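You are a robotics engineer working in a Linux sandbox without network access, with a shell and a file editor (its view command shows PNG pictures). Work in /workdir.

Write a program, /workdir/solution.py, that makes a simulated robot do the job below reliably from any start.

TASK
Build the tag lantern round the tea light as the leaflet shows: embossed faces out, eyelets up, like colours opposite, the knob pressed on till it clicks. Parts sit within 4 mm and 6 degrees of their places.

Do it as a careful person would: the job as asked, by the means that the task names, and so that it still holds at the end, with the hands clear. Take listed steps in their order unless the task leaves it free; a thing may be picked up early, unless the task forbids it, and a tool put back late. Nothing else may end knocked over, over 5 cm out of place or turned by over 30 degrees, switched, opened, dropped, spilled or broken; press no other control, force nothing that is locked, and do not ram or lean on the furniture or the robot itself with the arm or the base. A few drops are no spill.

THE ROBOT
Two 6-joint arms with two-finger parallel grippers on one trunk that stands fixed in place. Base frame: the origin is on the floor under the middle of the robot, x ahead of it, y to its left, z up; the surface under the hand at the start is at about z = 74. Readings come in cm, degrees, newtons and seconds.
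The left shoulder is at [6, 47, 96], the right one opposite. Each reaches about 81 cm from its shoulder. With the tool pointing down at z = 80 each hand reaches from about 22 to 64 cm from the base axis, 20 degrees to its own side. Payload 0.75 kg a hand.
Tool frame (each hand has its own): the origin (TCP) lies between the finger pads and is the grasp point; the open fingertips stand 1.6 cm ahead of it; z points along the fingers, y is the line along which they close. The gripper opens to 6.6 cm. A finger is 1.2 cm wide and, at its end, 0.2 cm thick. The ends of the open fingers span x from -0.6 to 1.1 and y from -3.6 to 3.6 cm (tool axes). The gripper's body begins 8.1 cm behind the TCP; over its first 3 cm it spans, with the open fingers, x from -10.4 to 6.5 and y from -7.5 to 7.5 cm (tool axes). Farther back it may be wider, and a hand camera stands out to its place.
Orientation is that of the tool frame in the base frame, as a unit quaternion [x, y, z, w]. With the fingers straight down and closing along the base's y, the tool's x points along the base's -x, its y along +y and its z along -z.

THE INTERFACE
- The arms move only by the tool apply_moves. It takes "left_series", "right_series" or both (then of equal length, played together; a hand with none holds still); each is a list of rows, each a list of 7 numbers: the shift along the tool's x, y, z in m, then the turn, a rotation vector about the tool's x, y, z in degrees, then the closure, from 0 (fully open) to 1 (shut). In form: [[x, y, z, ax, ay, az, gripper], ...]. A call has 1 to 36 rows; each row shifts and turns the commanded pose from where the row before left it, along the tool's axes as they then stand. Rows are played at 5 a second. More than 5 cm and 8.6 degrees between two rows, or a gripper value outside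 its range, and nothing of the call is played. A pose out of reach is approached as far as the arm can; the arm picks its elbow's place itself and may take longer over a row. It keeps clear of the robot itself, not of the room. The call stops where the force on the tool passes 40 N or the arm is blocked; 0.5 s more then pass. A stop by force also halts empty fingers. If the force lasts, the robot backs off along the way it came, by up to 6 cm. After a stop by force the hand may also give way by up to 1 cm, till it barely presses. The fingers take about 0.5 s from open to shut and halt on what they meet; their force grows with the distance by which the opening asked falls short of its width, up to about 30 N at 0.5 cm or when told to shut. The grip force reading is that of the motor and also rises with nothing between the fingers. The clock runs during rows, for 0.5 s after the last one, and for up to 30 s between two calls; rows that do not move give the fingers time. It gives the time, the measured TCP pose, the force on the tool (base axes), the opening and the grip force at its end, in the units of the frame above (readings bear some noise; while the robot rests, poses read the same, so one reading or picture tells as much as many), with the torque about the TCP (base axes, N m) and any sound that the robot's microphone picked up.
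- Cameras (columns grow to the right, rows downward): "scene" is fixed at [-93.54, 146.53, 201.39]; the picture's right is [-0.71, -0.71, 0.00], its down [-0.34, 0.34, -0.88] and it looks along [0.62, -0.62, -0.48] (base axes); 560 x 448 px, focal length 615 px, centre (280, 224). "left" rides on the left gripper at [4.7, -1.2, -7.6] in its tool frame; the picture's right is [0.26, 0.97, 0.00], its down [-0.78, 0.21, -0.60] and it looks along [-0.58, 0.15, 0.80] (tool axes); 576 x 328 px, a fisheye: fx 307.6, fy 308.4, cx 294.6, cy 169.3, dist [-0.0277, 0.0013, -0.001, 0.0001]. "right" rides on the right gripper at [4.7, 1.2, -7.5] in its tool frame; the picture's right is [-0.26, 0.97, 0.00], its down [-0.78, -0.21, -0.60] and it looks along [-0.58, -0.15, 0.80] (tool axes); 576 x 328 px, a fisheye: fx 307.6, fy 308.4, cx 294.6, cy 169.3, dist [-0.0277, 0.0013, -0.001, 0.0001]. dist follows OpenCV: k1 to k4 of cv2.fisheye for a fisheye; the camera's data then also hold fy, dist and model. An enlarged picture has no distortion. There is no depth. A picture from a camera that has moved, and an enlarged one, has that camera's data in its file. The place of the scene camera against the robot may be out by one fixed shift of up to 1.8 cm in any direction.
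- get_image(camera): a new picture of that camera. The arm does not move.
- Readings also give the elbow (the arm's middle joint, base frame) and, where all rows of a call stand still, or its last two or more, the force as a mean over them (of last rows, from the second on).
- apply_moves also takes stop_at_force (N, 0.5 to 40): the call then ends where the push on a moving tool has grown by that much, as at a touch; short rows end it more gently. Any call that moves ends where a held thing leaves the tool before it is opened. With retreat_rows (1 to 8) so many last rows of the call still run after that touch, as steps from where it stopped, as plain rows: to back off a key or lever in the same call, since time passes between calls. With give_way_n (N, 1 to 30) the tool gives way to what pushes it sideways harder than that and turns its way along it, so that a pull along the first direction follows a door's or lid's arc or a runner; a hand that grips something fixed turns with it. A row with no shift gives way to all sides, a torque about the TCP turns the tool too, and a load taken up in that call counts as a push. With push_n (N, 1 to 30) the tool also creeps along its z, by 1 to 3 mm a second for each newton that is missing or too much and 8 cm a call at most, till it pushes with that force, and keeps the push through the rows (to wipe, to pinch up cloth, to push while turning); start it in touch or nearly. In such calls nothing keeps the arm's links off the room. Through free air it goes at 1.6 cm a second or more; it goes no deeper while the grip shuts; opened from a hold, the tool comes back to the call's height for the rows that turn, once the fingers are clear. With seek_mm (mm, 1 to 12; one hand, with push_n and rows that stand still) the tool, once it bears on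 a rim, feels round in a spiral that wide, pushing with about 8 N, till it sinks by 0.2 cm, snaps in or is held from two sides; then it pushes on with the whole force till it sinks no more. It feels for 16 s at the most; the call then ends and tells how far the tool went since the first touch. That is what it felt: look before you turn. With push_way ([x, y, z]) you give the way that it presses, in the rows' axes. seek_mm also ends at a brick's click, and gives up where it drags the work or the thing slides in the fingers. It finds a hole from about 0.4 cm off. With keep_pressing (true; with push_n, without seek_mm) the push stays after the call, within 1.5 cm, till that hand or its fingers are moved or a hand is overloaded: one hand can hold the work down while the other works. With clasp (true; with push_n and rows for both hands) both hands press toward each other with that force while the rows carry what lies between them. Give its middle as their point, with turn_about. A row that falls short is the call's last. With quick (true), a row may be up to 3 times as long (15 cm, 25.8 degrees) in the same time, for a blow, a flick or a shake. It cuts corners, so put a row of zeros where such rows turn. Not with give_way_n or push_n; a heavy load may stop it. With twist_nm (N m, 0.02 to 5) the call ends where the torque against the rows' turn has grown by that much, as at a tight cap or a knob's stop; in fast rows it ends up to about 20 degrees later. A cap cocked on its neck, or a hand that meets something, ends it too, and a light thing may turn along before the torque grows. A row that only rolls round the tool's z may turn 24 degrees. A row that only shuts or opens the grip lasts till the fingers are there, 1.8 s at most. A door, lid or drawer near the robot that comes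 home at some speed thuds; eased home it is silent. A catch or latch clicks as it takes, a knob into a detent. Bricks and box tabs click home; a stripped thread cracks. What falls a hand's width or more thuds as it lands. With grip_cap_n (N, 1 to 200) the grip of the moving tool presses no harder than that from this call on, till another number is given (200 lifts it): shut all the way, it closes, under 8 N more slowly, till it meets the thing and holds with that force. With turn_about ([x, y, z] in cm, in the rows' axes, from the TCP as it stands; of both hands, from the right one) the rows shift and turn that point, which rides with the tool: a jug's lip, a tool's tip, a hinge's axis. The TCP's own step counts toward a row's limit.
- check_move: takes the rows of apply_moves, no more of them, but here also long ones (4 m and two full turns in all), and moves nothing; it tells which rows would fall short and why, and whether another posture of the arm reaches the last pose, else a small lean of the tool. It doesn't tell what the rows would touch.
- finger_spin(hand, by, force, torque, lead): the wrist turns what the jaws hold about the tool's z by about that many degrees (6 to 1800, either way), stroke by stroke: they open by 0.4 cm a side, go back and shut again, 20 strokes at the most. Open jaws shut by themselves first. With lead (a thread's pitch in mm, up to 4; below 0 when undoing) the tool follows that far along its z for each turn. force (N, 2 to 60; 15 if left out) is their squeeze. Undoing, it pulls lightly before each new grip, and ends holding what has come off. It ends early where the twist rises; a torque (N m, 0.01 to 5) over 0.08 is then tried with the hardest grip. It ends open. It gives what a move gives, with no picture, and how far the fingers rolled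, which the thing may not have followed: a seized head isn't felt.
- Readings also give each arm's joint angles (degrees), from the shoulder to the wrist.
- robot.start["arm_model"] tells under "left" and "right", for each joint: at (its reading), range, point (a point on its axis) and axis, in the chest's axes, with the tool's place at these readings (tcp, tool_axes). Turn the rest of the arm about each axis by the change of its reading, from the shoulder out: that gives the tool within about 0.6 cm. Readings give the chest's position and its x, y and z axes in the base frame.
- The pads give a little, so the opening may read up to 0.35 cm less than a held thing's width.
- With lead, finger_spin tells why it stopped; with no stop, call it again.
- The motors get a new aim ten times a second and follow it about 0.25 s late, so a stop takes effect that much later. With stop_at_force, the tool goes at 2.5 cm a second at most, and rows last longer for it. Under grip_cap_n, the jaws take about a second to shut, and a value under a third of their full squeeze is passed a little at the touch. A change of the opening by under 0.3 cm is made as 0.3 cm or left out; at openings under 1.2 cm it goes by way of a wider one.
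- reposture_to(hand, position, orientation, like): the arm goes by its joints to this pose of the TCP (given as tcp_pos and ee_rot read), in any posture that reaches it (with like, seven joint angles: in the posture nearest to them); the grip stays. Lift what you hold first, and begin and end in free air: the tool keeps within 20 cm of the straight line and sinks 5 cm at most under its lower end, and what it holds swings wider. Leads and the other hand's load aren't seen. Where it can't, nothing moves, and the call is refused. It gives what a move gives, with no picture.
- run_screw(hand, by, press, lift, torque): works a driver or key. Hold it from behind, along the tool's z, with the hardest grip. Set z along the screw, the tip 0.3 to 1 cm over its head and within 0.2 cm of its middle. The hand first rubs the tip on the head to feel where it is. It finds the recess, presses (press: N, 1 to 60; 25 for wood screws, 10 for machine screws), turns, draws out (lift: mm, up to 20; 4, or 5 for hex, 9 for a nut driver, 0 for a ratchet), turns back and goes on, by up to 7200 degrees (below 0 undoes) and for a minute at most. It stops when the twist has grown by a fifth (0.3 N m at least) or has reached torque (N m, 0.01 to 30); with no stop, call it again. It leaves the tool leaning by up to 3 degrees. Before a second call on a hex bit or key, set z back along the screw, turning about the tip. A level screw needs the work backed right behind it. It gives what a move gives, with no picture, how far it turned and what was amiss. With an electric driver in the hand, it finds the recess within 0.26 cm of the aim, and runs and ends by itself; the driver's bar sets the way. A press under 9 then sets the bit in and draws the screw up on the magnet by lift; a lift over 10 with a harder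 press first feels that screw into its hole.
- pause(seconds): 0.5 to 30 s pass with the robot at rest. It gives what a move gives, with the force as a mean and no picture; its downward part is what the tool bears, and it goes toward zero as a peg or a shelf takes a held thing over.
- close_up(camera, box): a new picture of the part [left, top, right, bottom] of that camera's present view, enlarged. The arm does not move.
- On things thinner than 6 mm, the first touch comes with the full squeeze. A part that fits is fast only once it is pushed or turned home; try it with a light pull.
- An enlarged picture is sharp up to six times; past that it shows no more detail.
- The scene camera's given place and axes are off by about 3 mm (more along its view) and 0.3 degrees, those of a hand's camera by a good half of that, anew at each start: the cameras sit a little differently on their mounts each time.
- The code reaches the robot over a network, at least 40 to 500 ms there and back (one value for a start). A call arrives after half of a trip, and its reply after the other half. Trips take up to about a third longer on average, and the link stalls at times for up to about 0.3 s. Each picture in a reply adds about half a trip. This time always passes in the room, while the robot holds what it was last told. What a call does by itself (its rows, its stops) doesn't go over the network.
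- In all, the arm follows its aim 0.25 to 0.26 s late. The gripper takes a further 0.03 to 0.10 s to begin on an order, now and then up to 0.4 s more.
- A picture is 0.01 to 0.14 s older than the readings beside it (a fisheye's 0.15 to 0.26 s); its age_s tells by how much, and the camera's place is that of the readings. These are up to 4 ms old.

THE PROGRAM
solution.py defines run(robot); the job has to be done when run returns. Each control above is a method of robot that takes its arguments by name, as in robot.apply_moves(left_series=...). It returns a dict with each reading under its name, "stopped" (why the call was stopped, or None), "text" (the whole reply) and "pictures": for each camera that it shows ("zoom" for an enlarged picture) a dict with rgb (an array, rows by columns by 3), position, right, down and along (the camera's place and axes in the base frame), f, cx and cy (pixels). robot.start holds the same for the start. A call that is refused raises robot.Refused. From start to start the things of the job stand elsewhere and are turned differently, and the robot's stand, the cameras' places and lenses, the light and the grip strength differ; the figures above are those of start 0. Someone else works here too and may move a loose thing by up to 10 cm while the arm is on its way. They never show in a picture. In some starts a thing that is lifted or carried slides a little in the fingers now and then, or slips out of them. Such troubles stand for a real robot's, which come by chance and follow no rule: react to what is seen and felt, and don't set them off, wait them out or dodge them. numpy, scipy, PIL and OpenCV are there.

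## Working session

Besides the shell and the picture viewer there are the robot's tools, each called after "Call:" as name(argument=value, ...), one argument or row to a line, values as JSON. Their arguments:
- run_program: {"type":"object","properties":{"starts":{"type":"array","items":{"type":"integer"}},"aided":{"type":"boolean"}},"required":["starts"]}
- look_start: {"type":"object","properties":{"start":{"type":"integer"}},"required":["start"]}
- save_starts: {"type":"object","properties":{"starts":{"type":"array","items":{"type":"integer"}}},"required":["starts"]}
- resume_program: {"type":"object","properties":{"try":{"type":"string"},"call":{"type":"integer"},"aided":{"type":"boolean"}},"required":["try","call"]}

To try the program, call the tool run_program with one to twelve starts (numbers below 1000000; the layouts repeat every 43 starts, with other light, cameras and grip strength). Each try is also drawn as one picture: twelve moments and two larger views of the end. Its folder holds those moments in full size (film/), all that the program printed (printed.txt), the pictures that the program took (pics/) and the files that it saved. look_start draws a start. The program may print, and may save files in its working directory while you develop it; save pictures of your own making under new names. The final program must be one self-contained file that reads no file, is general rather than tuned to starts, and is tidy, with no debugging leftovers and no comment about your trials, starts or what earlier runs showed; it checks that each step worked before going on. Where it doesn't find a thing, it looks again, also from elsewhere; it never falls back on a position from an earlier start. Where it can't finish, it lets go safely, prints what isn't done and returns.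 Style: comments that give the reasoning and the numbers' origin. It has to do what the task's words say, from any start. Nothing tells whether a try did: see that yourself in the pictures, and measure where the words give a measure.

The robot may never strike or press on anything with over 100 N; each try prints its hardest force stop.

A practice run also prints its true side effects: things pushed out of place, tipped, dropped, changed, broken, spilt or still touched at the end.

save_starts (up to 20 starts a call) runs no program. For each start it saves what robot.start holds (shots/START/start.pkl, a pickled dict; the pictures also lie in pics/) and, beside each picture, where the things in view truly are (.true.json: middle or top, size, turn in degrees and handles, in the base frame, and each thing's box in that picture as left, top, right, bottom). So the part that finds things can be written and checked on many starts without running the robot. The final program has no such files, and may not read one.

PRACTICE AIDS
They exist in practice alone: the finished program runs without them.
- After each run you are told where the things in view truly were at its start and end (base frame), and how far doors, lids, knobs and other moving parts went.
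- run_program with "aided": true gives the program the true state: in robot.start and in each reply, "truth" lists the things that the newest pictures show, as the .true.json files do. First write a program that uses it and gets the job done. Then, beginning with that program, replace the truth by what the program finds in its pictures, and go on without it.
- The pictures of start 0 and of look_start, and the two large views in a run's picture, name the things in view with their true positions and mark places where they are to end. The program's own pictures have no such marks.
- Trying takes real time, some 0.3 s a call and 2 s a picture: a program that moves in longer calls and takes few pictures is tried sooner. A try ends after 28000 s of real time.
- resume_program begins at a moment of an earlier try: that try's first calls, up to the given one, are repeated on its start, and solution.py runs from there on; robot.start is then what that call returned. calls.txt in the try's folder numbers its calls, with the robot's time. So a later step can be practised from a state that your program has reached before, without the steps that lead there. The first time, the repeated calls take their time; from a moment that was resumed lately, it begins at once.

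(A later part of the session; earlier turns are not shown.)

```bash
cd /workdir && sed -n 150,195p runs/052_start498/moves.txt | cut -c1-260; grep -n "" runs/052_start498/log.txt | sed -n 1,80p | cut -c1-220
```

```text
250 apply_moves left 2 {} t 448.2 [29.89, -5.9, 82.99] q [65.9, 36.5, 0.0, 87.0, -1.5, 25.2, -19.9] F [2.8, -7.3, -3.9] op 1.51  []
251 apply_moves left 2 {} t 449.3 [29.93, -5.85, 82.99] q [65.9, 36.4, 0.0, 87.0, -1.8, 25.3, -19.8] F [3.3, -5.2, -3.7] op 1.51  []
252 apply_moves left 2 {} t 450.3 [29.92, -5.85, 83.0] q [65.9, 36.4, 0.0, 87.0, -1.8, 25.3, -19.8] F [2.7, -4.8, -3.2] op 1.51  []
253 apply_moves left 2 {} t 451.3 [29.91, -5.85, 83.02] q [65.9, 36.4, 0.0, 87.0, -1.8, 25.3, -19.8] F [2.8, -4.8, -2.8] op 1.51  []
254 apply_moves left 2 {} t 452.4 [29.92, -5.91, 83.02] q [65.9, 36.4, 0.0, 87.3, -1.8, 24.7, -19.6] F [3.1, -6.8, -3.3] op 1.51  []
255 apply_moves left 2 {} t 453.4 [29.9, -5.93, 83.12] q [65.9, 36.3, 0.0, 87.0, -1.4, 25.3, -19.7] F [-1.8, 2.7, -0.8] op 1.51  []
256 apply_moves left 24 {} t 458.9 [31.0, -6.84, 82.38] q [63.7, 42.4, 0.0, 74.5, 6.6, 39.8, -25.4] F [-3.9, 5.6, 12.3] op 1.51  []
257 apply_moves left 3 {} t 460.1 [30.99, -6.76, 82.91] q [63.6, 41.8, 0.0, 74.3, 6.7, 40.7, -25.5] F [0.4, -2.1, -3.7] op 1.51  []
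262 apply_moves left 4 {} t 463.3 [29.85, -5.41, 83.06] q [63.7, 34.1, 0.0, 95.3, 25.2, 12.4, -50.8] F [3.3, -6.0, -3.7] op 1.51  []
267 apply_moves left 2 {} t 466.2 [30.3, -5.2, 83.02] q [63.9, 34.1, 0.0, 95.3, 15.7, 11.6, -38.2] F [-2.0, 4.6, 1.0] op 1.51  []
268 apply_moves left 2 {} t 467.3 [29.88, -5.5, 83.0] q [64.5, 34.3, 0.0, 95.1, 15.1, 11.7, -37.0] F [-4.3, 5.8, 2.6] op 1.51  []
269 apply_moves left 2 {} t 468.4 [29.86, -5.51, 83.01] q [64.5, 34.3, 0.0, 95.0, 15.4, 11.7, -37.6] F [-0.1, -0.3, 0.0] op 1.51  []
270 apply_moves left 25 {} t 474.0 [30.92, -6.72, 82.31] q [62.5, 39.3, 0.0, 83.4, 17.2, 26.9, -36.6] F [-3.1, 5.9, 10.9] op 1.51  []
271 apply_moves left 3 {} t 475.2 [30.91, -6.72, 82.97] q [62.5, 38.6, 0.0, 83.3, 16.8, 27.8, -36.5] F [0.8, -0.7, -3.6] op 1.51  []
272 apply_moves right 7 {} t 478.2 [18.71, -7.75, 92.08] q [87.3, 12.4, 0.0, 108.3, -38.9, 59.9, 91.6] F [0.8, -5.7, 0.0] op 4.21  []
277 apply_moves left 4 {} t 481.6 [30.05, -4.77, 82.35] q [62.7, 34.1, 0.0, 100.8, 88.2, 6.9, -111.9] F [2.8, -6.9, -3.8] op 1.51 STOP it would have met the other arm or a joint's limit ["left hand out of reach, approached as far as the arm can: row 3 (row 3: 
278 apply_moves left 4 {} t 483.3 [30.84, -6.51, 84.11] q [62.6, 36.8, 0.0, 84.6, 16.4, 27.3, -35.7] F [-3.0, 5.9, 0.9] op 1.51  []
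279 apply_moves right 36 {} t 491.2 [31.21, -40.51, 105.0] q [16.6, -16.7, 0.0, 109.6, -2.9, 90.1, -4.3] F [4.2, 2.6, 1.0] op 4.21  []
280 apply_moves right 4 {} t 492.6 [31.01, -41.0, 105.09] q [15.1, -17.0, 0.0, 109.7, -2.1, 90.6, -6.4] F [2.0, 2.5, 0.2] op 4.21  []
281 apply_moves left 5 {} t 494.3 [30.91, -6.62, 86.4] q [62.6, 35.0, 0.0, 82.5, 14.0, 31.8, -33.5] F [1.2, -0.7, -4.3] op 1.51  []
282 apply_moves right 3 {} t 495.5 [31.07, -41.25, 105.17] q [14.7, -17.1, 0.0, 109.7, -2.3, 90.7, -6.3] F [-1.9, -1.7, -2.7] op 4.21  []
283 apply_moves left 8 {} t 497.8 [30.52, -5.6, 83.98] q [60.8, 34.5, 0.0, 92.5, 40.8, 19.3, -60.8] F [2.5, -8.0, -2.9] op 1.51  []
284 apply_moves left 2 {} t 498.9 [30.57, -5.51, 83.29] q [60.7, 35.1, 0.0, 93.3, 44.1, 17.9, -63.8] F [0.7, -0.8, 3.3] op 1.51  []
285 apply_moves right 19 {} t 504.5 [27.6, -16.03, 86.91] q [37.0, 7.6, 0.0, 135.7, 80.6, 36.5, -80.8] F [1.5, -0.1, 1.8] op 4.21  []
290 apply_moves left 3 {} t 507.3 [29.93, -4.99, 82.42] q [62.3, 34.2, 0.0, 99.7, 77.0, 8.8, -99.3] F [3.2, -5.2, -5.1] op 1.51 STOP it would have met the other arm or a joint's limit ["left hand out of reach, approached as far as the arm can: row 2 (row 2: th
291 apply_moves left 2 {} t 508.4 [29.97, -5.4, 83.63] q [61.3, 34.1, 0.0, 94.4, 44.5, 17.4, -63.9] F [-2.4, 2.8, -0.2] op 1.51  []
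292 apply_moves right 19 {} t 512.8 [30.83, -41.17, 104.75] q [15.1, -16.7, 0.0, 110.1, -2.4, 91.0, -6.4] F [0.5, 0.3, -1.7] op 4.21  []
293 apply_moves left 5 {} t 514.5 [30.22, -5.65, 86.62] q [61.1, 31.2, 0.0, 92.5, 35.3, 21.3, -54.4] F [0.1, -0.4, -4.0] op 1.51  []
294 apply_moves right 3 {} t 515.7 [31.07, -41.22, 105.03] q [15.1, -16.8, 0.0, 109.6, -2.7, 90.9, -6.4] F [-0.4, -0.5, -1.8] op 4.21  []
295 apply_moves left 4 {} t 517.1 [30.95, -5.53, 84.73] q [60.6, 33.6, 0.0, 92.8, 39.0, 18.7, -57.9] F [0.0, -0.9, 2.4] op 1.51  []
296 apply_moves left 2 {} t 518.2 [30.41, -5.5, 83.33] q [61.1, 34.8, 0.0, 93.5, 42.2, 17.3, -61.5] F [0.7, -0.7, 2.8] op 1.51  []
297 apply_moves right 30 {} t 526.2 [21.51, -14.63, 91.42] q [74.8, -4.5, 0.0, 130.4, -33.7, 35.9, 52.7] F [0.1, -0.4, 2.7] op 4.21  []
302 apply_moves left 3 {} t 529.7 [29.85, -4.42, 82.11] q [62.7, 33.9, 0.0, 102.4, 106.4, 7.1, -129.7] F [3.1, -4.6, -4.8] op 1.51  []
307 apply_moves left 2 {} t 532.7 [29.61, -4.39, 82.04] q [62.9, 33.8, 0.0, 102.8, 109.2, 7.2, -132.7] F [1.2, -2.3, -2.4] op 1.51  []
308 apply_moves left 2 {} t 533.8 [29.56, -4.43, 82.09] q [62.9, 33.8, 0.0, 102.8, 109.2, 7.6, -132.1] F [-0.4, 0.9, -0.7] op 1.51  []
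309 apply_moves left 2 {} t 534.8 [29.75, -4.43, 82.14] q [62.8, 33.8, 0.0, 102.6, 108.9, 7.3, -132.0] F [-2.9, 2.4, 3.1] op 1.51  []
310 apply_moves left 24 {} t 540.3 [30.55, -5.7, 80.98] q [61.0, 38.0, 0.0, 93.4, 51.6, 15.0, -71.5] F [-0.8, 2.0, 4.2] op 1.51  []
311 apply_moves left 2 {} t 541.5 [30.4, -5.56, 80.49] q [60.9, 38.4, 0.0, 93.4, 51.9, 15.5, -71.8] F [-2.5, 2.9, 2.4] op 2.81  []
312 apply_moves left 7 {} t 543.6 [29.7, -2.46, 84.21] q [59.5, 29.6, 0.0, 101.2, 51.8, 17.5, -73.0] F [2.6, -6.2, -3.8] op 2.81  []
317 apply_moves left 24 {} t 551.4 [32.31, 39.02, 104.9] q [16.7, -17.5, 0.0, 110.4, 0.2, 84.7, -8.8] F [3.8, -1.3, 2.3] op 2.81  []
318 apply_moves right 2 {} t 552.7 [21.37, -14.69, 91.19] q [75.0, -4.3, 0.0, 130.7, -33.9, 35.6, 53.1] F [0.7, -0.7, 1.7] op 2.03  []
319 apply_moves right 29 {} t 559.1 [51.3, -33.76, 91.37] q [17.3, 27.9, 0.0, 78.4, -2.5, 76.3, -75.6] F [-7.3, -1.8, -0.7] op 2.03  []
321 apply_moves right 5 {} t 561.0 [55.01, -34.0, 87.38] q [15.8, 38.2, 0.0, 68.5, -2.5, 76.9, -76.3] F [1.6, 0.4, 2.6] op 2.03  []
323 apply_moves right 3 {} t 562.4 [55.08, -33.72, 84.97] q [16.2, 40.1, 0.0, 69.9, -3.0, 73.6, -76.5] F [-0.5, -1.4, 1.7] op 2.03  []
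324 apply_moves right 2 {} t 563.5 [55.11, -33.68, 84.93] q [16.1, 40.1, 0.0, 70.0, -2.6, 73.4, -76.5] F [1.8, 1.2, 0.5] op 2.03  []
325 apply_moves right 2 {} t 564.5 [54.99, -33.74, 84.81] q [16.1, 40.1, 0.0, 70.2, -2.6, 73.4, -76.5] F [4.1, 2.0, 0.6] op 2.03  []
1:   1    1s mount left [  1. 178.] [-0.03  0.13 -0.36]
2:   2    3s mount right [  1. 178.] [ 0.14 -0.14  0.11]
3:   8   11s   examine foot [52.5 -3.5] share 0.96
4:  11   15s   examine foot [52.5 -4. ] share 0.98
5:  14   19s   examine foot [51. -3.] share 0.96
6:  18   25s   examine foot [52.  -5.5] share 0.96
7:  21   29s   examine foot [53.5 -0.5] share 0.96
8:  24   32s   examine foot [54. -2.] share 0.94
9:  24   32s offsets [-2.5  -0.5   0.63  3.05  2.23  0.54] [ 0.07 -0.01  0.07  2.9  -3.51  1.26] misfit 0.9 foot at [53.94 -1.37 75.1 ] yaw 12 tilt 0.0 | err [0.34 1.03 0.  ] yaw 2 true tilt 0
10:  45   53s board [0.83, 0.78, 0.93, 0.86] post at [55.21 16.58 81.45] yaw 173 tilt 0.1 | err [-0.19  1.18 -0.05] yaw 1 true tilt 0 post at [57.32 34.45 81.47] yaw 173 tilt 0.1 | err [-0.68  1.25 -0.03] yaw 1 true tilt
11:  48   57s board [0.69, 0.66, 0.62, 0.62] tag at [ 50.03 -33.02  80.2 ] yaw -179 tilt 0.0 | err [1.03 0.98 0.  ] yaw 1 true tilt 90 tag at [ 55.75 -21.87  80.2 ] yaw -179 tilt 0.0 | err [ 0.75  1.13 -0.  ] yaw 1 true 
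12:  51   61s   examine frame [42.5 29.5] share 0.99
13:  53   65s inspect True [  0.94 520.  ] frame at [41.82 30.68 75.92] yaw -1 tilt 7.7 | err [-0.58  0.88 -0.08] yaw 1 true tilt 8
14:  56   71s   examine tea light [33.5 21.5] share 0.88
15:  58   76s inspect True [  0.76 139.  ] tea light at [33.35 21.58 76.26] yaw -3 tilt 20.9 | err [-0.15  0.58 -0.14] yaw -5 true tilt 24
16:  61   81s   examine roof [ 34. -25.] share 0.90
17:  63   85s inspect True [  0.92 520.  ] roof at [ 33.9  -24.74  77.31] yaw 11 tilt 3.0 | err [ 0.7   0.66 -0.19] yaw 1 true tilt 3
18:  63   85s place True [35. -6.] 10 False
19:  63   85s place False [35. -6.] 10 False
20:  63   85s place False [35. -6.] 10 False
21:  63   85s place False [35. -6.] 10 False
22:  63   86s place False [35. -6.] 10 False
23:  63   86s plan right foot pick lean 30 toward 102 x [ 0.17 -0.85 -0.5 ] seat lean 30 toward 100 x [ 0.15 -0.85 -0.5 ] [35.  -6.  76.2] tilt 0 q [ 37.  63.  44.  28.  66. -78.] [ 48.  32. 107.  47.  35. -95.]
24:  71   93s   at grip [  0.9 485. ] foot at [53.99 -1.26 75.1 ] yaw 12 tilt 0.2 | err [0.39 1.14 0.  ] yaw 2 true tilt 0
25:  73   93s   settled [ 0.94 -0.42 -0.53] mm
26:  74   94s took [  0.43 488.  ] open 2.91 F [-0.5, -0.6, 1.0] foot at [53.98 -1.33 75.06] yaw 12 tilt 0.2 | err [ 0.28  1.07 -0.04] yaw 2 true tilt 0
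27:  75   96s   touchy line miss [ 0.59 -0.55  0.02 -0.25 -0.54 -1.27] F [5.4, 4.4, -0.4]
28:  80  101s foot [  0.96 260.  ] foot at [35.62 -7.1  75.1 ] yaw 10 tilt 0.0 | err [0.42 0.8  0.  ] yaw 1 true tilt 0
29:  80  101s place True [35.62 -7.1 ] 10 True
30:  80  101s place False [35.62 -7.1 ] 10 True
31:  80  101s place False [35.62 -7.1 ] 10 True
32:  80  101s place False [35.62 -7.1 ] 10 True
33:  80  101s place False [35.62 -7.1 ] 10 True
34:  80  101s plan left tea light pick lean 13 toward -129 x [ 0.95  0.24 -0.18] seat lean 30 toward -70 x [-0.3   0.81 -0.5 ] [35.62 -7.1  75.7 ] tilt 0 q [  38.   26.  115.   16.   40. -145.] [ 62.  47.  75.   8.  26. 
35:  87  108s   at grip [  0.89 140.  ] tea light at [33.24 21.55 76.26] yaw -4 tilt 23.0 | err [-0.26  0.55 -0.14] yaw -6 true tilt 24
36:  87  108s   settled [ 0.11 -0.72  0.3 ] mm
37:  88  109s took [  0.14 138.  ] open 3.64 F [0.3, 0.2, 0.8] tea light at [33.14 21.49 76.23] yaw -4 tilt 23.0 | err [-0.26  0.59 -0.17] yaw -6 true tilt 24
38:  89  109s   touchy line miss [-0.03  0.11 -0.53  0.52  0.46 -0.68] F [0.4, -0.2, -4.3]
39:  95  122s   side 0.98 foot at [35.64 -7.14 75.1 ] yaw 10 tilt 0.0 | err [0.44 0.76 0.  ] yaw 1 true tilt 0
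40:  97  127s   measure rel [0.24 0.06 1.21] [-0.4 -0.9 -0.5] own/side 0.50/118 0.69/118 sup [0.97, 0.59] pads [-0.01  0.03 -0.15] [-0.2  0.8  0.2] tops []
41: 100  130s   side 0.96 foot at [35.65 -7.13 75.1 ] yaw 10 tilt 0.0 | err [0.45 0.67 0.  ] yaw 1 true tilt 0
42: 102  132s   measure rel [ 0.02 -0.26  0.25] [-0.2  9.1  0. ] own/side 0.47/106 0.74/116 sup [0.97, 0.61] pads [-0.03  0.   -0.14] [-0.5  1.3  0.6] tops []
43: 108  136s   settled [ 0.18 -0.25  0.36] mm
44: 109  138s   touchy line miss [ 0.08  0.03  0.34 -0.15 -0.03  0.06] F [-1.8, 5.7, 1.3]
45: 113  142s   side 0.97 foot at [35.63 -7.17 75.1 ] yaw 10 tilt 0.0 | err [0.33 0.63 0.  ] yaw 1 true tilt 0
46: 115  145s confirm True [ 0.07 -0.09  0.08] [ 0.2 -0.  -0.7] [  0.83 192.  ] tea light at [35.72 -7.11 77.58] yaw 89 tilt 0.3 | err [0.42 0.59 0.08] yaw -9 true tilt 0
47: 115  145s == checkpoint 02
48: 115  145s plan left post pick lean 30 toward -7 x [-0.86  0.1  -0.5 ] seat lean 30 toward -80 x [-0.15  0.85 -0.5 ] [39.28 -9.73 74.6 ] tilt 0 q [ 39.  42.  83. -32.  29.  51.] [ 59.  57.  53.  14.  41. -34.]
49: 115  146s plan left post pick lean 30 toward -7 x [-0.86  0.1  -0.5 ] seat lean 30 toward -80 x [-0.15  0.85 -0.5 ] [39.28 -9.73 74.6 ] tilt 0 q [ 39.  42.  83. -32.  29.  51.] [ 59.  57.  53.  14.  41. -34.]
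50: 122  152s   at grip [  0.87 446.  ] post at [55.12 16.62 81.45] yaw 173 tilt 0.3 | err [-0.28  1.22 -0.05] yaw 1 true tilt 0
51: 123  153s   settled [-0.24 -0.33  0.85] mm
52: 124  153s took [  0.36 444.  ] open 1.51 F [-2.0, 1.2, 2.1] post at [55.2  16.55 81.52] yaw 174 tilt 0.3 | err [-0.2   1.15  0.02] yaw 3 true tilt 1
53: 125  155s   touchy line miss [-0.1  -0.1  -0.35 -0.36  0.44  0.21] F [1.0, -0.1, -4.1]
54: 131  167s   side 0.93 foot at [35.66 -7.13 75.1 ] yaw 10 tilt 0.0 | err [0.36 0.67 0.  ] yaw 1 true tilt 0
55: 133  170s   measure rel [-0.05  0.17  1.15] [ 0.3  0.1 -0.9] own/side 0.82/257 0.92/230 sup [0.95, 0.87] pads [-0.07  0.02  0.07] [0.5 0.3 0.4] tops []
56: 136  174s   side 0.89 foot at [35.68 -7.13 75.1 ] yaw 10 tilt 0.0 | err [0.38 0.67 0.  ] yaw 1 true tilt 0
57: 138  177s   measure rel [-0.21 -0.1   0.23] [-7.9  7.6 -0.1] own/side 0.87/271 0.81/258 sup [0.91, 0.84] pads [-0.08  0.03  0.09] [0.5 0.6 0.2] tops []
58: 141  180s   settled [-0.21  0.15 -0.27] mm
59: 142  183s   touchy line miss [-0.1  -0.18  0.33 -0.48 -0.45 -0.64] F [-6.3, 10.3, 2.2]
60: 146  187s   side 0.89 foot at [35.67 -7.14 75.1 ] yaw 9 tilt 0.0 | err [0.57 0.66 0.  ] yaw 1 true tilt 0
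61: 148  190s confirm True [-0.06  0.   -0.03] [ 0.   0.3 -0.1] [  0.87 850.  ] post at [39.3  -9.77 81.27] yaw 99 tilt 0.3 | err [ 0.6   0.73 -0.03] yaw 1 true tilt 0
62: 148  190s == checkpoint 03
63: 148  190s plan left post pick lean 20 toward -6 x [-0.93  0.11 -0.34] seat lean 20 toward -81 x [-0.15  0.93 -0.34] [ 33.07 -10.76  74.6 ] tilt 0 q [ 31.  39.  82. -15.  38.  29.] [ 66.  57.  48.   4.  54. -21.]
64: 148  190s plan left post pick lean 20 toward -6 x [-0.93  0.11 -0.34] seat lean 20 toward -81 x [-0.15  0.93 -0.34] [ 33.07 -10.76  74.6 ] tilt 0 q [ 31.  39.  82. -15.  38.  29.] [ 66.  57.  48.   4.  54. -21.]
65: 155  197s   at grip [  0.88 456.  ] post at [55.81 22.5  81.46] yaw 172 tilt 0.2 | err [-0.39  1.2  -0.04] yaw 1 true tilt 0
66: 155  197s   settled [-0.54  0.96 -0.39] mm
67: 156  197s took [  0.2 456. ] open 1.51 F [-6.3, 3.2, 1.2] post at [55.86 22.59 81.46] yaw 172 tilt 0.2 | err [-0.44  1.19 -0.04] yaw 2 true tilt 1
68: 157  198s   touchy line miss [-0.09 -0.02 -0.27 -0.19  0.56  0.25] F [0.7, -0.5, -3.7]
69: 163  211s   side 0.95 foot at [35.66 -7.13 75.1 ] yaw 9 tilt 0.0 | err [0.56 0.67 0.  ] yaw 1 true tilt 0
70: 165  213s   measure rel [0.25 0.09 0.91] [ 0.6 -0.6 -0.8] own/side 0.83/282 0.90/239 sup [0.95, 0.98, 0.86] pads [-0.05  0.03  0.02] [0.7 0.4 0.2] tops []
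71: 168  217s   side 0.96 foot at [35.66 -7.12 75.1 ] yaw 9 tilt 0.0 | err [0.56 0.68 0.  ] yaw 1 true tilt 0
72: 170  221s   measure rel [-0.04 -0.31  0.01] [-7.8  7.3  0.4] own/side 0.88/250 0.75/266 sup [0.95, 0.98, 0.81] pads [-0.07  0.03  0.03] [0.6 0.7 0.1] tops []
73: 178  227s   settled [ 0.24  1.06 -0.32] mm
74: 179  230s   touchy line miss [-0.01 -0.13  0.3  -0.37 -0.26 -0.4 ] F [-4.8, 11.0, 2.8]
75: 183  233s   side 0.96 foot at [35.65 -7.06 75.1 ] yaw 9 tilt 0.0 | err [0.55 0.74 0.  ] yaw 1 true tilt 0
76: 185  236s confirm True [-0.01 -0.02 -0.03] [-0.   0.1 -0.1] [  0.88 808.  ] post at [ 33.06 -10.67  81.27] yaw 99 tilt 0.1 | err [ 0.56  0.73 -0.03] yaw 1 true tilt 0
77: 185  237s == checkpoint 04
78: 185  237s plan left post pick lean 20 toward -7 x [-0.93  0.12 -0.34] seat lean 20 toward -81 x [-0.15  0.93 -0.34] [38.25 -3.44 74.6 ] tilt 0 q [ 24.  36.  88. -11.  35.  20.] [ 57.  48.  66.   9.  47. -33.]
79: 185  237s plan left post pick lean 20 toward -7 x [-0.93  0.12 -0.34] seat lean 20 toward -81 x [-0.15  0.93 -0.34] [38.25 -3.44 74.6 ] tilt 0 q [ 24.  36.  88. -11.  35.  20.] [ 57.  48.  66.   9.  47. -33.]
80: 192  245s   at grip [  0.87 456.  ] post at [56.57 28.43 81.46] yaw 172 tilt 0.3 | err [-0.43  1.23 -0.04] yaw 1 true tilt 0
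```

```bash
cd /workdir && cat src/p00_head.py src/p10_geometry.py src/p40_arm.py
```

```text
"""Builds the tag lantern round the tea light, in the leaflet's order: foot, tea light, four posts,
two pink tags, two teal tags, frame, roof, knob.

The fits are tight (0.6 mm for a tag) and the arms are soft, with readings that are some millimetres
and degrees off. So nothing rests on a reading alone: edge models of the parts are laid on enlarged
pictures, one hand carries a part while the other watches it, and only the last millimetres are gone
blind. The left hand sets tea light, posts and frame; the right hand sets tags, roof and knob.

Sizes of parts, boards and hands are measured from pictures, unless the robot's data give them.
"""
import collections
import contextlib
import functools
import itertools

import cv2
import numpy as np
from scipy.optimize import least_squares
from scipy.spatial import ConvexHull
from scipy.spatial.transform import Rotation

# ======================================================================================
# Geometry. Lengths are in cm and angles in degrees; a pose is a 4 x 4 matrix.
# ======================================================================================

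UP = np.array([0.0, 0.0, 1.0])
DOWN = np.diag([-1.0, 1.0, -1.0])  # the tool's axes with the fingers straight down
RAD = np.pi / 180


def turn(vector):
    """The rotation matrix of a rotation vector."""
    return cv2.Rodrigues(np.asarray(vector, float) * RAD)[0]


def turn_of(R):
    return Rotation.from_matrix(R[:3, :3]).as_rotvec() / RAD


def pose(at=(0, 0, 0), R=None):
    T = np.eye(4)
    T[:3, 3] = at
    if R is not None:
        T[:3, :3] = R
    return T


def rigid(at, axes):
    """A pose from axes that rounding has left not quite square."""
    return pose(at, Rotation.from_matrix(np.transpose(axes)).as_matrix())


def upright(at, yaw=0.0):
    return pose(at, turn([0, 0, yaw]))


def inverse(T):
    return pose(-T[:3, :3].T @ T[:3, 3], T[:3, :3].T)


def apply(T, points):
    return np.asarray(points, float) @ T[:3, :3].T + T[:3, 3]


def shifted(T, by):
    """T moved along the base's axes."""
    return pose(T[:3, 3] + by, T[:3, :3])


def twist(six):
    return pose(six[:3], turn(six[3:]))


def difference(A, B):
    """Shift and turn that lead from pose B to pose A, in the base's axes."""
    return np.r_[A[:3, 3] - B[:3, 3], turn_of(A[:3, :3] @ B[:3, :3].T)]


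def between(A, B, part):
    """The pose that lies that part of the way from A to B."""
    way = part * difference(B, A)
    return pose(A[:3, 3] + way[:3], turn(way[3:]) @ A[:3, :3])


def unit(v):
    return v / np.maximum(np.linalg.norm(v, axis=-1, keepdims=True), 1e-12)


def yaw_of(T):
    return np.arctan2(T[1, 0], T[0, 0]) / RAD


def tilt_of(T):
    return np.arccos(np.clip(T[2, 2], -1, 1)) / RAD


def bearing(v):
    return np.arctan2(v[1], v[0]) / RAD


def heading(angle):
    return np.array([np.cos(angle * RAD), np.sin(angle * RAD), 0.0])


def wrap(angle, period=360.0):
    return (angle + period / 2) % period - period / 2


def tool(at, toward=0.0, lean=0.0, roll=0.0):
    """A tool pose: the fingers point down, leaning `toward` a compass direction."""
    return pose(at, turn([0, 0, toward]) @ turn([0, -lean, 0]) @ DOWN @ turn([0, 0, roll]))


def box_corners(x, y, z):
    return np.array(list(itertools.product(x, y, z)), float)


def square_stack(*levels):
    """Corners of squares about the z axis, given as (half width, z)."""
    return np.vstack([box_corners((-h, h), (-h, h), (z,)) for h, z in levels])


def round_stack(*levels, sides=32):
    """Points on circles about the z axis, given as (radius, z)."""
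    a = np.arange(sides) * 2 * np.pi / sides
    return np.vstack([np.c_[r * np.cos(a), r * np.sin(a), np.full(sides, z)] for r, z in levels])


def hull_planes(points):
    """The planes (normal, offset) of a convex hull; inside is where all are negative."""
    planes = ConvexHull(points).equations
    return planes[np.unique(np.round(planes, 4) + 0.0, axis=0, return_index=True)[1]]


# ======================================================================================
# The arms.
# ======================================================================================

class Kinematics:
    """The six real joints of robot.start["arm_model"] (its third one is a dummy)."""

    JOINTS = [0, 1, 3, 4, 5, 6]

    def __init__(self, model, chest):
        self.home = np.array(model["at"])[self.JOINTS]
        self.limits = np.array(model["range"])[self.JOINTS]
        self.points = apply(chest, np.array(model["point"])[self.JOINTS])
        self.axes = unit(np.array(model["axis"])[self.JOINTS]) @ chest[:3, :3].T
        self.tool = chest @ rigid(model["tcp"], model["tool_axes"])

    def chain(self, joints):
        """The tool's pose, and a point on each joint's axis with that axis."""
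        R, shift = np.eye(3), np.zeros(3)
        points, axes = np.empty((6, 3)), np.empty((6, 3))
        for i, angle in enumerate(joints - self.home):
            points[i], axes[i] = R @ self.points[i] + shift, R @ self.axes[i]
            R = R @ turn(self.axes[i] * angle)
            shift = points[i] - R @ self.points[i]
        return pose(shift, R) @ self.tool, points, axes

    def forward(self, joints):
        return self.chain(joints)[0]

    def posture(self, T):
        """Rough joint angles for a pose, elbow up and wrist bent down; None if out of reach.

        By the arm model both links are 30.3 cm long, the upper one is set off by 11.3
        degrees, and the TCP lies 20 cm beyond the wrist."""
        wrist = T[:3, 3] - 20 * T[:3, 2] - self.points[1]
        far = np.linalg.norm(wrist)
        if far > 60.5:
            return None
        bend, slope = np.arccos(far / 60.6) / RAD, np.arccos(wrist[2] / far) / RAD
        R = turn([0, -slope - bend, 0]) @ turn([0, 0, -bearing(wrist)]) @ T[:3, :3]
        mirror = np.sign(self.axes[0, 2])  # the left arm counts its rolling joints the other way
        return np.array([mirror * bearing(wrist), slope - bend - 11.3, 2 * bend + 11.3,
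                         mirror * bearing(R[:, 2]), tilt_of(R), mirror * bearing([-R[2, 0], R[2, 1]])])

    def solve(self, T, joints):
        """Joint angles for a pose, by damped Newton steps from `joints`; None if out of reach."""
        for _ in range(30):
            now, points, axes = self.chain(joints)
            miss = np.r_[T[:3, 3] - now[:3, 3], cv2.Rodrigues(T[:3, :3] @ now[:3, :3].T)[0].ravel() / RAD]
            if np.abs(miss).max() < 2e-3:
                return joints
            J = np.vstack([RAD * np.cross(axes, now[:3, 3] - points).T, axes.T])
            step = J.T @ np.linalg.solve(J @ J.T + 1e-5 * np.eye(6), miss)
            joints = joints + step * min(1.0, 25 / np.abs(step).max())
        return None


def is_easy(joints):
    """Inside the joints' ranges, clear of a straight elbow or wrist, where the arm stalls or swings
    round, and with the elbow at most 8 cm farther out than the shoulder: a wall stands beside the table."""
    outward = -30 * np.sin(joints[0] * RAD) * np.sin(joints[1] * RAD)
    inside = (joints > [-170, -100, 24, -125, 14, -168]) & (joints < [170, 67, 165, 125, 122, 168])
    return outward < 8 and inside.all()


# How far a hand may truly be from its readings: at first, and once the offsets are known.
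RAW_DOUBT = (1.2, 1.2, 0.8, 3.5, 3.5, 3.0)
HAND_DOUBT = (0.25, 0.25, 0.25, 0.5, 0.5, 0.7)
SOFTNESS = np.array([1, 1, 1, 3, 3, 3])  # of the joints, against each other: the wrist has the smaller motors


class Link:
    """The robot, its latest readings, and whether it has heard something click home."""

    def __init__(self, robot):
        self.robot, self.readings, self.clicked = robot, robot.start, False

    def call(self, control, **arguments):
        try:
            reply = getattr(self.robot, control)(**arguments)
        except self.robot.Refused as refusal:
            raise Trouble(f"{control} was refused: {refusal}") from refusal
        if "time_s" in reply:
            self.readings = reply
        if "out of reach" in reply["text"]:  # such a call isn't stopped, but it ends somewhere else
            reply["stopped"] = reply["stopped"] or "it would have met the other arm or a joint's limit"
        self.clicked |= any(line.startswith("heard") and ("snap" in line or "click" in line)
                            for line in reply["text"].splitlines())
        return reply


class Arm:
    """One arm, with what has been learnt about its errors.

    Three poses are kept apart: the commanded one, the one that the motors read (which
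    trails the command by the joints' friction) and the true one (the readings plus fixed
    joint offsets, plus what the latest picture showed beyond them)."""

    def __init__(self, link, side):
        start = link.robot.start
        self.link, self.side = link, side
        chest = rigid(start["chest position"], start["chest axes"])
        self.kinematics = Kinematics(start["arm_model"][side], chest)
        self.shoulder = self.kinematics.points[1]
        self.command = self.read_pose()
        self.closure = 0.0
        self.offsets = np.zeros(6)
        self.seen_error = np.eye(4)
        self.doubt = RAW_DOUBT
        # Per joint, command minus reading = sag + direction * friction; both are learnt.
        self.lag = np.c_[np.zeros(6), [0.35, 0.65, 0.2, 0.2, 0.1, 0.2]]
        self.lag_doubt = np.array([np.diag([0.2, 0.12]) ** 2] * 6)
        picture = start["pictures"][side]
        self.lens = {key: value for key, value in picture.items() if key != "rgb"}
        self.gain = white_balance(picture["rgb"], np.ones(3))
        eye = rigid(picture["position"], [picture[axis] for axis in ("right", "down", "along")])
        self.mount = inverse(self.command) @ eye
        # What is held rides on the pads; it can slide on them and pivot about the closing line.
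        self.pads = Body(np.eye(4), doubt=(0.2, 0.12, 0.2, 0.8, 2.0, 1.0))
        self.held = None
        self.refresh()

    def refresh(self):
        """New bodies for the hand and its camera; earlier pictures keep theirs."""
        self.hand = Body(self.pose(), make_hand(round(self.reading("opening"), 1)), doubt=self.doubt, name=self.side)
        self.camera = Body(self.mount, parent=self.hand)
        self.pads.parent = self.hand

    def hold(self, part, grip):
        """The fingers have shut on a part; `grip` is the tool's pose in the part's frame."""
        self.pads.T = np.eye(4)
        part.T, part.parent, self.held = inverse(grip), self.pads, part

    def release(self):
        """What was held is held no longer; returns it."""
        part, self.held = self.held, None
        if part:
            part.attach(None)
        return part

    def carrying(self, T):
        """The tool's pose that brings the held part to pose T."""
        return T @ inverse(self.pads.T @ self.held.T)

    def reading(self, name):
        return self.link.readings[f"{self.side}_{name}"]

    def read_pose(self):
        return pose(self.reading("tcp_pos"), Rotation.from_quat(self.reading("ee_rot")).as_matrix())

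    def joints(self):
        """The motors' angles; the pose reading gives them more finely than their own readings."""
        rough = np.array(self.reading("joint angles"))[Kinematics.JOINTS]
        fine = self.kinematics.solve(self.read_pose(), rough)
        return rough if fine is None or np.abs(fine - rough).max() > 3 else fine

    def pose(self, joints=None):
        return self.seen_error @ self.kinematics.forward((self.joints() if joints is None else joints) + self.offsets)

    def posture(self, T):
        """Rough motor angles for a true pose, or None where the arm would move badly."""
        joints = self.kinematics.posture(T)
        return joints - self.offsets if joints is not None and is_easy(joints - self.offsets) else None

    def bodies(self, joints=None, opening=None):
        """The hand, the forearm and what is held, as (shape, pose), here or at other joint angles."""
        T, points, axes = self.kinematics.chain((self.joints() if joints is None else joints) + self.offsets)
        T = self.seen_error @ T
        forearm = pose(points[2], np.c_[np.cross(axes[2], axes[3]), axes[2], axes[3]])
        hand = self.hand.shape if opening is None else make_hand(opening)
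        held = [(self.held.shape, T @ self.pads.T @ self.held.T)] if self.held else []
        return [(hand, T), (FOREARM, forearm)] + held

    def correct(self, T):
        """A picture has shown that the tool is truly at T."""
        error = T @ inverse(self.pose()) @ self.seen_error
        self.seen_error = rigid(error[:3, 3], error[:3, :3].T)  # else rounding would treble each time

    def solve(self, T, near=None):
        near = self.joints() if near is None else near
        joints = self.kinematics.solve(inverse(self.seen_error) @ T, near + self.offsets)
        return None if joints is None else joints - self.offsets

    def reach(self, T, near=None):
        joints = self.solve(T, near)
        if joints is None:
            raise Trouble(f"the {self.side} arm can't reach {np.round(T[:3, 3])}")
        return joints

    def rows_through(self, path):
        """Rows that lead the command through these joint angles, one row for each."""
        rows = []
        for joints in path:
            T = self.kinematics.forward(joints)
            step = inverse(self.command) @ T
            parts = int(max(np.linalg.norm(step[:3, 3]) / 4.9, np.linalg.norm(turn_of(step)) / 8.5)) + 1
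            spin = turn_of(step) / parts
            for k in range(parts):
                rows.append([*(turn(-k * spin) @ step[:3, 3] / parts / 100), *spin, self.closure])
            self.command = T
        return rows

    def play(self, rows):
        for first in range(0, len(rows), 36):
            series = [[float(value) for value in row] for row in rows[first:first + 36]]
            reply = self.link.call("apply_moves", **{f"{self.side}_series": series})
            if reply["stopped"]:
                self.lose_command()
                break
        self.refresh()
        if self.held and "left the tool" in (reply["stopped"] or ""):
            raise Slipped(self.release())
        return reply

    def lose_command(self):
        """After a stop the command lies somewhere near the reading."""
        self.command = self.read_pose()
        self.lag[:, 0] = 0
        self.lag_doubt[:, 0, 0] += 0.5 ** 2

    def follow(self, path, free=True):
        """Moves through joint angles, each joint's command leading by its friction. An arm that is
        held up goes back the way it came.

        `free` says that nothing is touched, so the lag at the end tells of the joints alone."""
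        first = self.joints()
        before, way, aims = first, np.zeros(6), []
        for joints in path:
            # Under 0.06 degrees (0.5 mm) a joint is better left resting in its dead band.
            step = joints - before
            way = np.where(np.abs(step) > 0.06, np.sign(step), way)
            before = np.where(np.abs(step) > 0.06, joints, before)
            aims.append(joints + self.lag[:, 0] + 0.9 * way * self.lag[:, 1])
        stopped = self.play(self.rows_through(aims + aims[-1:]))["stopped"]
        miss = difference(self.pose(), self.pose(path[-1]))
        if stopped or (free and (np.linalg.norm(miss[:3]) > 2.5 or np.linalg.norm(miss[3:]) > 6)):
            route = np.array([first, *path])
            back = route[np.linalg.norm(route - self.joints(), axis=1).argmin()::-1]
            self.play(self.rows_through(back + self.lag[:, 0]))
            self.lose_command()
            raise Trouble(f"the {self.side} arm was held up on its way ({stopped or 'something is in it'})")
        if free:
            self.learn_lag(aims[-1], way, first)

    def learn_lag(self, aim, way, first):
        """One Kalman step for each joint that has moved the way it was led."""
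        now = self.joints()
        travelled = np.abs(now - first).sum()
        for i, noise in enumerate((0.06, 0.08, 0.08, 0.4, 0.2, 0.4)):
            P = self.lag_doubt[i] + np.diag([1e-3, 1e-4]) * (0.2 + travelled / 5)
            if way[i]:
                h = np.array([1.0, way[i]])
                gain = P @ h / (h @ P @ h + noise ** 2)
                self.lag[i] += gain * (aim[i] - now[i] - h @ self.lag[i])
                self.lag[i, 1] = np.clip(self.lag[i, 1], 0, 1.2)
                P = P - np.outer(gain, h @ P)
            self.lag_doubt[i] = P

    def line(self, *poses, step=2.0, free=True):
        """Moves the true tool along straight lines, `step` cm (or thrice as many degrees) a row."""
        path, joints, here = [], self.joints(), self.pose()
        for T in poses:
            way = difference(T, here)
            count = int(max(np.linalg.norm(way[:3]) / step, np.linalg.norm(way[3:]) / (3 * step))) + 1
            for part in np.arange(1, count + 1) / count:
                joints = self.reach(between(here, T, part), joints)
                path.append(joints)
            here = T
        self.follow(path, free)

    def settle(self, T, within=0.04, tries=8, point=(0, 0, 0)):
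        """Repeats a short move until that point of the tool is `within` so many cm of its aim."""
        for _ in range(tries):
            if np.abs(apply(self.pose(), point) - apply(T, point)).max() < within:
                break
            self.line(T)

    def creep(self, *poses):
        """Goes through poses that lie in one direction, a short move for each. Every move makes up for
        most of what the joints fell short in the last, which keeps the tool within 1.5 mm of its line."""
        for T in poses:
            self.line(T, step=0.4, free=False)
            self.lag[:, 0] += 0.6 * (self.reach(T) - self.joints())

    def dipped(self, joints, point, z):
        """These joint angles with the shoulder alone turned until a point of the tool is at height z."""
        for _ in range(3):
            T, points, axes = self.kinematics.chain(joints + self.offsets)
            at = apply(self.seen_error @ T, point)
            joints = joints + np.eye(6)[1] * (z - at[2]) / (RAD * np.cross(axes[1], at - points[1])[2])
        return joints

    def bear_down(self, joints, depth):
        """Commands the tool `depth` cm below where it is held up at these joint angles. Each joint is
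        wound up in proportion to its lever, so the push is straight down though the arm is springy."""
        T, points, axes = self.kinematics.chain(joints + self.offsets)
        levers = RAD * np.cross(axes, T[:3, 3] - points)[:, 2]
        wind = -levers * SOFTNESS
        aim = joints + self.lag[:, 0] + wind * depth / -(wind @ levers)
        return self.play(self.rows_through([aim, aim]))

    def grip(self, opening):
        """Opens or shuts the fingers to that many cm, and tells what they then read."""
        self.closure = float(np.clip(1 - opening / 6.55, 0, 1))
        self.play([[0] * 6 + [self.closure]] * 2)
        return self.reading("opening")


class Trouble(Exception):
    """A step can't be done."""


class Lost(Trouble):
    """A part isn't where it was thought to be."""

    def __init__(self, part, why="isn't where it should be"):
        super().__init__(f"the {part.name} {why}")
        self.part = part


class Slipped(Lost):
    def __init__(self, part):
        super().__init__(part, "has slipped out of the fingers")
```

```bash
cd /workdir && cat src/p50_cell.py src/p80_run.py
```

```text
# ======================================================================================
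# The cell: both arms among the things, free paths, and looking.
# ======================================================================================

def strain(joints):
    """0 for an easy posture; about 1 for a stretched elbow or a straight or twisted wrist."""
    return (ramp(joints[2], 50, 24) ** 2 + ramp(joints[4], 35, 14) ** 2 + ramp(joints[4], 105, 122) ** 2
            + 0.5 * (joints[3] / 90) ** 2 + (joints[5] / 165) ** 4)


class Cell:
    def __init__(self, robot):
        self.link = Link(robot)
        self.left, self.right = Arm(self.link, "left"), Arm(self.link, "right")
        table, stand = ((15, 100), (-75, 75), (60, TABLE_Z)), ((-25, 20), (-65, 65), (60, 86))
        wall = (-25, 100), (-75, -62), (60, 140)
        self.furniture = [Body(np.eye(4), make_blocks(box)) for box in (table, stand, wall)]
        self.things = []
        self.last_look, self.stale = None, []  # where a hand last looked from, and where that came to nothing

    def other(self, arm):
        return self.right if arm is self.left else self.left

    def obstacles(self, arm, ignore=()):
        """All that this arm must keep clear of, as (shape, pose)."""
        standing = [body for body in self.furniture + self.things if body not in ignore and not (
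            body.rides_on(self.left.hand) or body.rides_on(self.right.hand))]
        return [(body.shape, body.world) for body in standing]

    def room(self, mine, obstacles, enough=0.0):
        """The least gap between two sets of (shape, pose); it stops short once under `enough`."""
        least = 6.0
        for shape, T in mine:
            for other, U in obstacles:
                least = min(least, gap_between(shape, T, other, U))
                if least < enough:
                    return least
        return least

    def choose(self, arm, options, obstacles, margin=0.2):
        """The best of several plans, each (cost, [(tool pose, opening), ...], *whatever is to be returned).

        Strained postures and narrow gaps add to the cost."""
        postures, gaps, ranked = {}, {}, []
        for cost, stations, *rest in options:
            keys = [((np.round(T, 3) + 0.0).tobytes(), opening) for T, opening in stations]
            for key, (T, _) in zip(keys, stations):
                if key not in postures:
                    postures[key] = arm.posture(T)
                if postures[key] is None:
                    break
            else:
                ranked.append((cost + max(strain(postures[key]) for key in keys), keys, stations, rest))
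        best, best_cost = None, np.inf
        for cost, keys, stations, rest in sorted(ranked, key=lambda plan: plan[0]):
            if cost >= best_cost:
                break
            for key, (T, opening) in zip(keys, stations):
                if key not in gaps:
                    gaps[key] = self.room([(make_hand(opening), T), arm.bodies(postures[key])[1]], obstacles, margin)
                if gaps[key] < margin:
                    break
            else:
                cost += sum(0.6 * ramp(gaps[key], margin + 1.0, margin) ** 2 for key in keys)
                if cost < best_cost:
                    best, best_cost = rest, cost
        return best

    def travel(self, arm, T, margin=1.5):
        """Goes to a pose by the joints, over whatever stands between."""
        arm.seen_error = np.eye(4)
        first, last = arm.joints(), arm.posture(T)
        last = None if last is None else arm.solve(T, last)
        if last is None:
            raise Trouble(f"the {arm.side} arm can't reach {np.round(T[:3, 3])}")
        obstacles = self.obstacles(arm) + self.other(arm).bodies()
        ends = [(arm.pose(end)[:3, 3], self.room(arm.bodies(end), obstacles, -9) - 0.15) for end in (first, last)]
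        if ends[1][1] < -0.3:
            raise Trouble(f"there is no room for the {arm.side} hand at {np.round(T[:3, 3])}")

        def is_free(a, b):
            path = pace([a, b])
            for joints in path[len(path) // 2:] + path[:len(path) // 2]:
                mine = arm.bodies(joints)
                if is_easy(a) and is_easy(b) and not is_easy(joints):
                    return False
                # Within 5 cm of either end the gap may be as narrow as it is there.
                tcp = mine[0][1][:3, 3]
                need = min(margin, *(gap + 0.3 * max(0, np.linalg.norm(tcp - at) - 5) for at, gap in ends))
                if self.room(mine, obstacles, need) < need:
                    return False
            return True

        if is_free(first, last):
            return arm.follow(pace([first, last]))
        # Routes grow from both ends until two of them meet: first up, then back along the fingers, then anyhow.
        routes, random = ([[first]], [[last]]), np.random.default_rng(0)
        for attempt in range(240):
            own, others = routes[attempt % 2], routes[1 - attempt % 2]
            stage = attempt // 2
            route = own[-1] if stage < 6 else own[random.integers(len(own))]
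            here = arm.pose(route[-1])
            step = -5 * here[:3, 2] if stage % 2 else 6 * UP
            if stage >= 6:
                step, here = step + random.normal(size=3) * 5, here @ pose(R=turn(random.normal(size=3) * 12))
            via = arm.solve(shifted(here, step), route[-1])
            if via is not None and is_easy(via) and is_free(route[-1], via):
                own.append(route + [via])
                for far in others[::-1][:4]:
                    if is_free(via, far[-1]):
                        route = own[-1] + far[::-1]
                        return arm.follow(pace(route[::-1] if attempt % 2 else route))
        raise Trouble(f"the {arm.side} arm has no free way to {np.round(T[:3, 3])}")

    def draw_clear(self, arm):
        """The robot keeps its arms some 2.5 cm apart, and from there lets them move only away from
        each other. Of the 3 cm moves in 26 directions, the one that leaves the most room is made."""
        others, obstacles = self.other(arm).bodies(), self.obstacles(arm)

        def room_at(T):
            mine = arm.bodies(arm.reach(T))
            return min(self.room(mine, others, -9), self.room(mine, obstacles, -9) + 3)

        ends = [shifted(arm.pose(), 3 * unit(way)) for way in itertools.product((1, 0, -1), repeat=3) if any(way)]
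        arm.line(max((T for T in ends if arm.posture(T) is not None), key=room_at, default=arm.pose()), step=3.5)

    def picture(self, arm, points=None, pad=0.6):
        """An enlarged picture of these points and `pad` cm round them, or the camera's whole view."""
        blockers = [arm.hand, self.other(arm).hand] + self.things
        if points is None or not len(points):
            picture = self.link.call("get_image", camera=arm.side)["pictures"][arm.side]
            gain = white_balance(picture["rgb"], arm.gain)
            arm.gain = 0.7 * arm.gain + 0.3 * gain  # exposure changes with the view; enlarged pictures get the mean
            return View(picture, arm.camera, blockers, gain)
        local = apply(inverse(arm.camera.world), points)
        pixels = project(arm.lens, local)
        pad *= arm.lens["f"] / np.linalg.norm(local, axis=1).min()
        low, high = np.maximum(pixels.min(0) - pad, 0), np.minimum(pixels.max(0) + pad, HAND_PICTURE)
        half = np.minimum(max(48, (high - low).max() / 2), HAND_PICTURE / 2)  # 96 pixels make a sixfold zoom
        middle = np.clip((low + high) / 2, half, HAND_PICTURE - half)
        box = [int(value) for value in (*(middle - half), *(middle + half))]
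        picture = self.link.call("close_up", camera=arm.side, box=box)["pictures"]["zoom"]
        return View(picture, arm.camera, blockers, arm.gain)

    def viewpoint(self, arm, points, distance, slant, azimuth=None, extra=(), sight=()):
        """A free pose from which the camera sees the points, from about `distance` cm away,
        `slant` degrees off the vertical and, if given, looking toward one of the `azimuth` directions.

        `extra` lists further obstacles, and `sight` what may hide the points."""
        middle = points.mean(0)
        obstacles = self.obstacles(arm) + self.other(arm).bodies() + list(extra)
        radial = bearing(middle - arm.shoulder)
        ranked = []
        for toward, lean, roll, up, far in itertools.product(
                range(-75, 76, 15), (0, 15, 30, 45, 60), (0, -45, 45, -90, 90), (15, 3), (1, 1.2, 1.45, 1.75)):
            T = tool((0, 0, 0), radial + toward, lean, roll)
            way = T[:3, :3] @ arm.mount[:3, :3] @ [0, -np.sin(up * RAD), np.cos(up * RAD)]
            cost = ((np.arccos(-way[2]) / RAD - slant) / 15) ** 2 + 3 * (far - 1) + abs(roll) / 300 + 0.2 * (up < 10)
            if azimuth is not None:
                cost += (np.abs(wrap(bearing(way) - np.array(azimuth))).min() / 20) ** 2
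            if cost < 6:
                eye = middle - way * distance * far
                T[:3, 3] = eye - T[:3, :3] @ arm.mount[:3, 3]
                joints = arm.posture(T)
                if joints is not None:
                    cost += 3 * any(np.linalg.norm(T[:3, 3] - at) < 6 for at in self.stale)
                    ranked.append((cost + strain(joints), joints, T, eye))
        best, best_cost = None, np.inf
        for cost, joints, T, eye in sorted(ranked, key=lambda option: option[0]):
            if cost >= best_cost:
                break
            mine = arm.bodies(joints)
            cost += 8 * (1 - in_sight(eye, points, [*sight, *mine]).mean())
            if cost < best_cost and self.room(mine, obstacles, 2.5) >= 2.5:
                best, best_cost = T, cost
        if best is None:
            raise Trouble(f"the {arm.side} hand finds no place to look from")
        self.last_look = best[:3, 3]
        return best


def pace(route):
    """Joint angles along a route, one set for a row; each leg starts and ends gently."""
    path = []
    for a, b in zip(route, route[1:]):
        # About 3 cm or 7 degrees of the tool's motion make the longest step.
        length = np.abs((b - a) / [3, 3, 4, 7, 7, 7]).max()
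        count = int(1.4 * length) + 2 if length > 0 else 0
        path += [a + (b - a) * (1 - np.cos(np.pi * k / count)) / 2 for k in range(1, count + 1)]
    return path or [route[-1]]


HAND_PICTURE = np.array([576, 328])


def run(robot):
    builder = Builder(robot)
    try:
        builder.build()
        print("The lantern is built.")
    except Exception as trouble:  # whatever it is, the hands must still let go and come clear
        print(f"Stopped: {trouble}. Not done: {', '.join(builder.undone())}.")
    builder.clear_hands()
```

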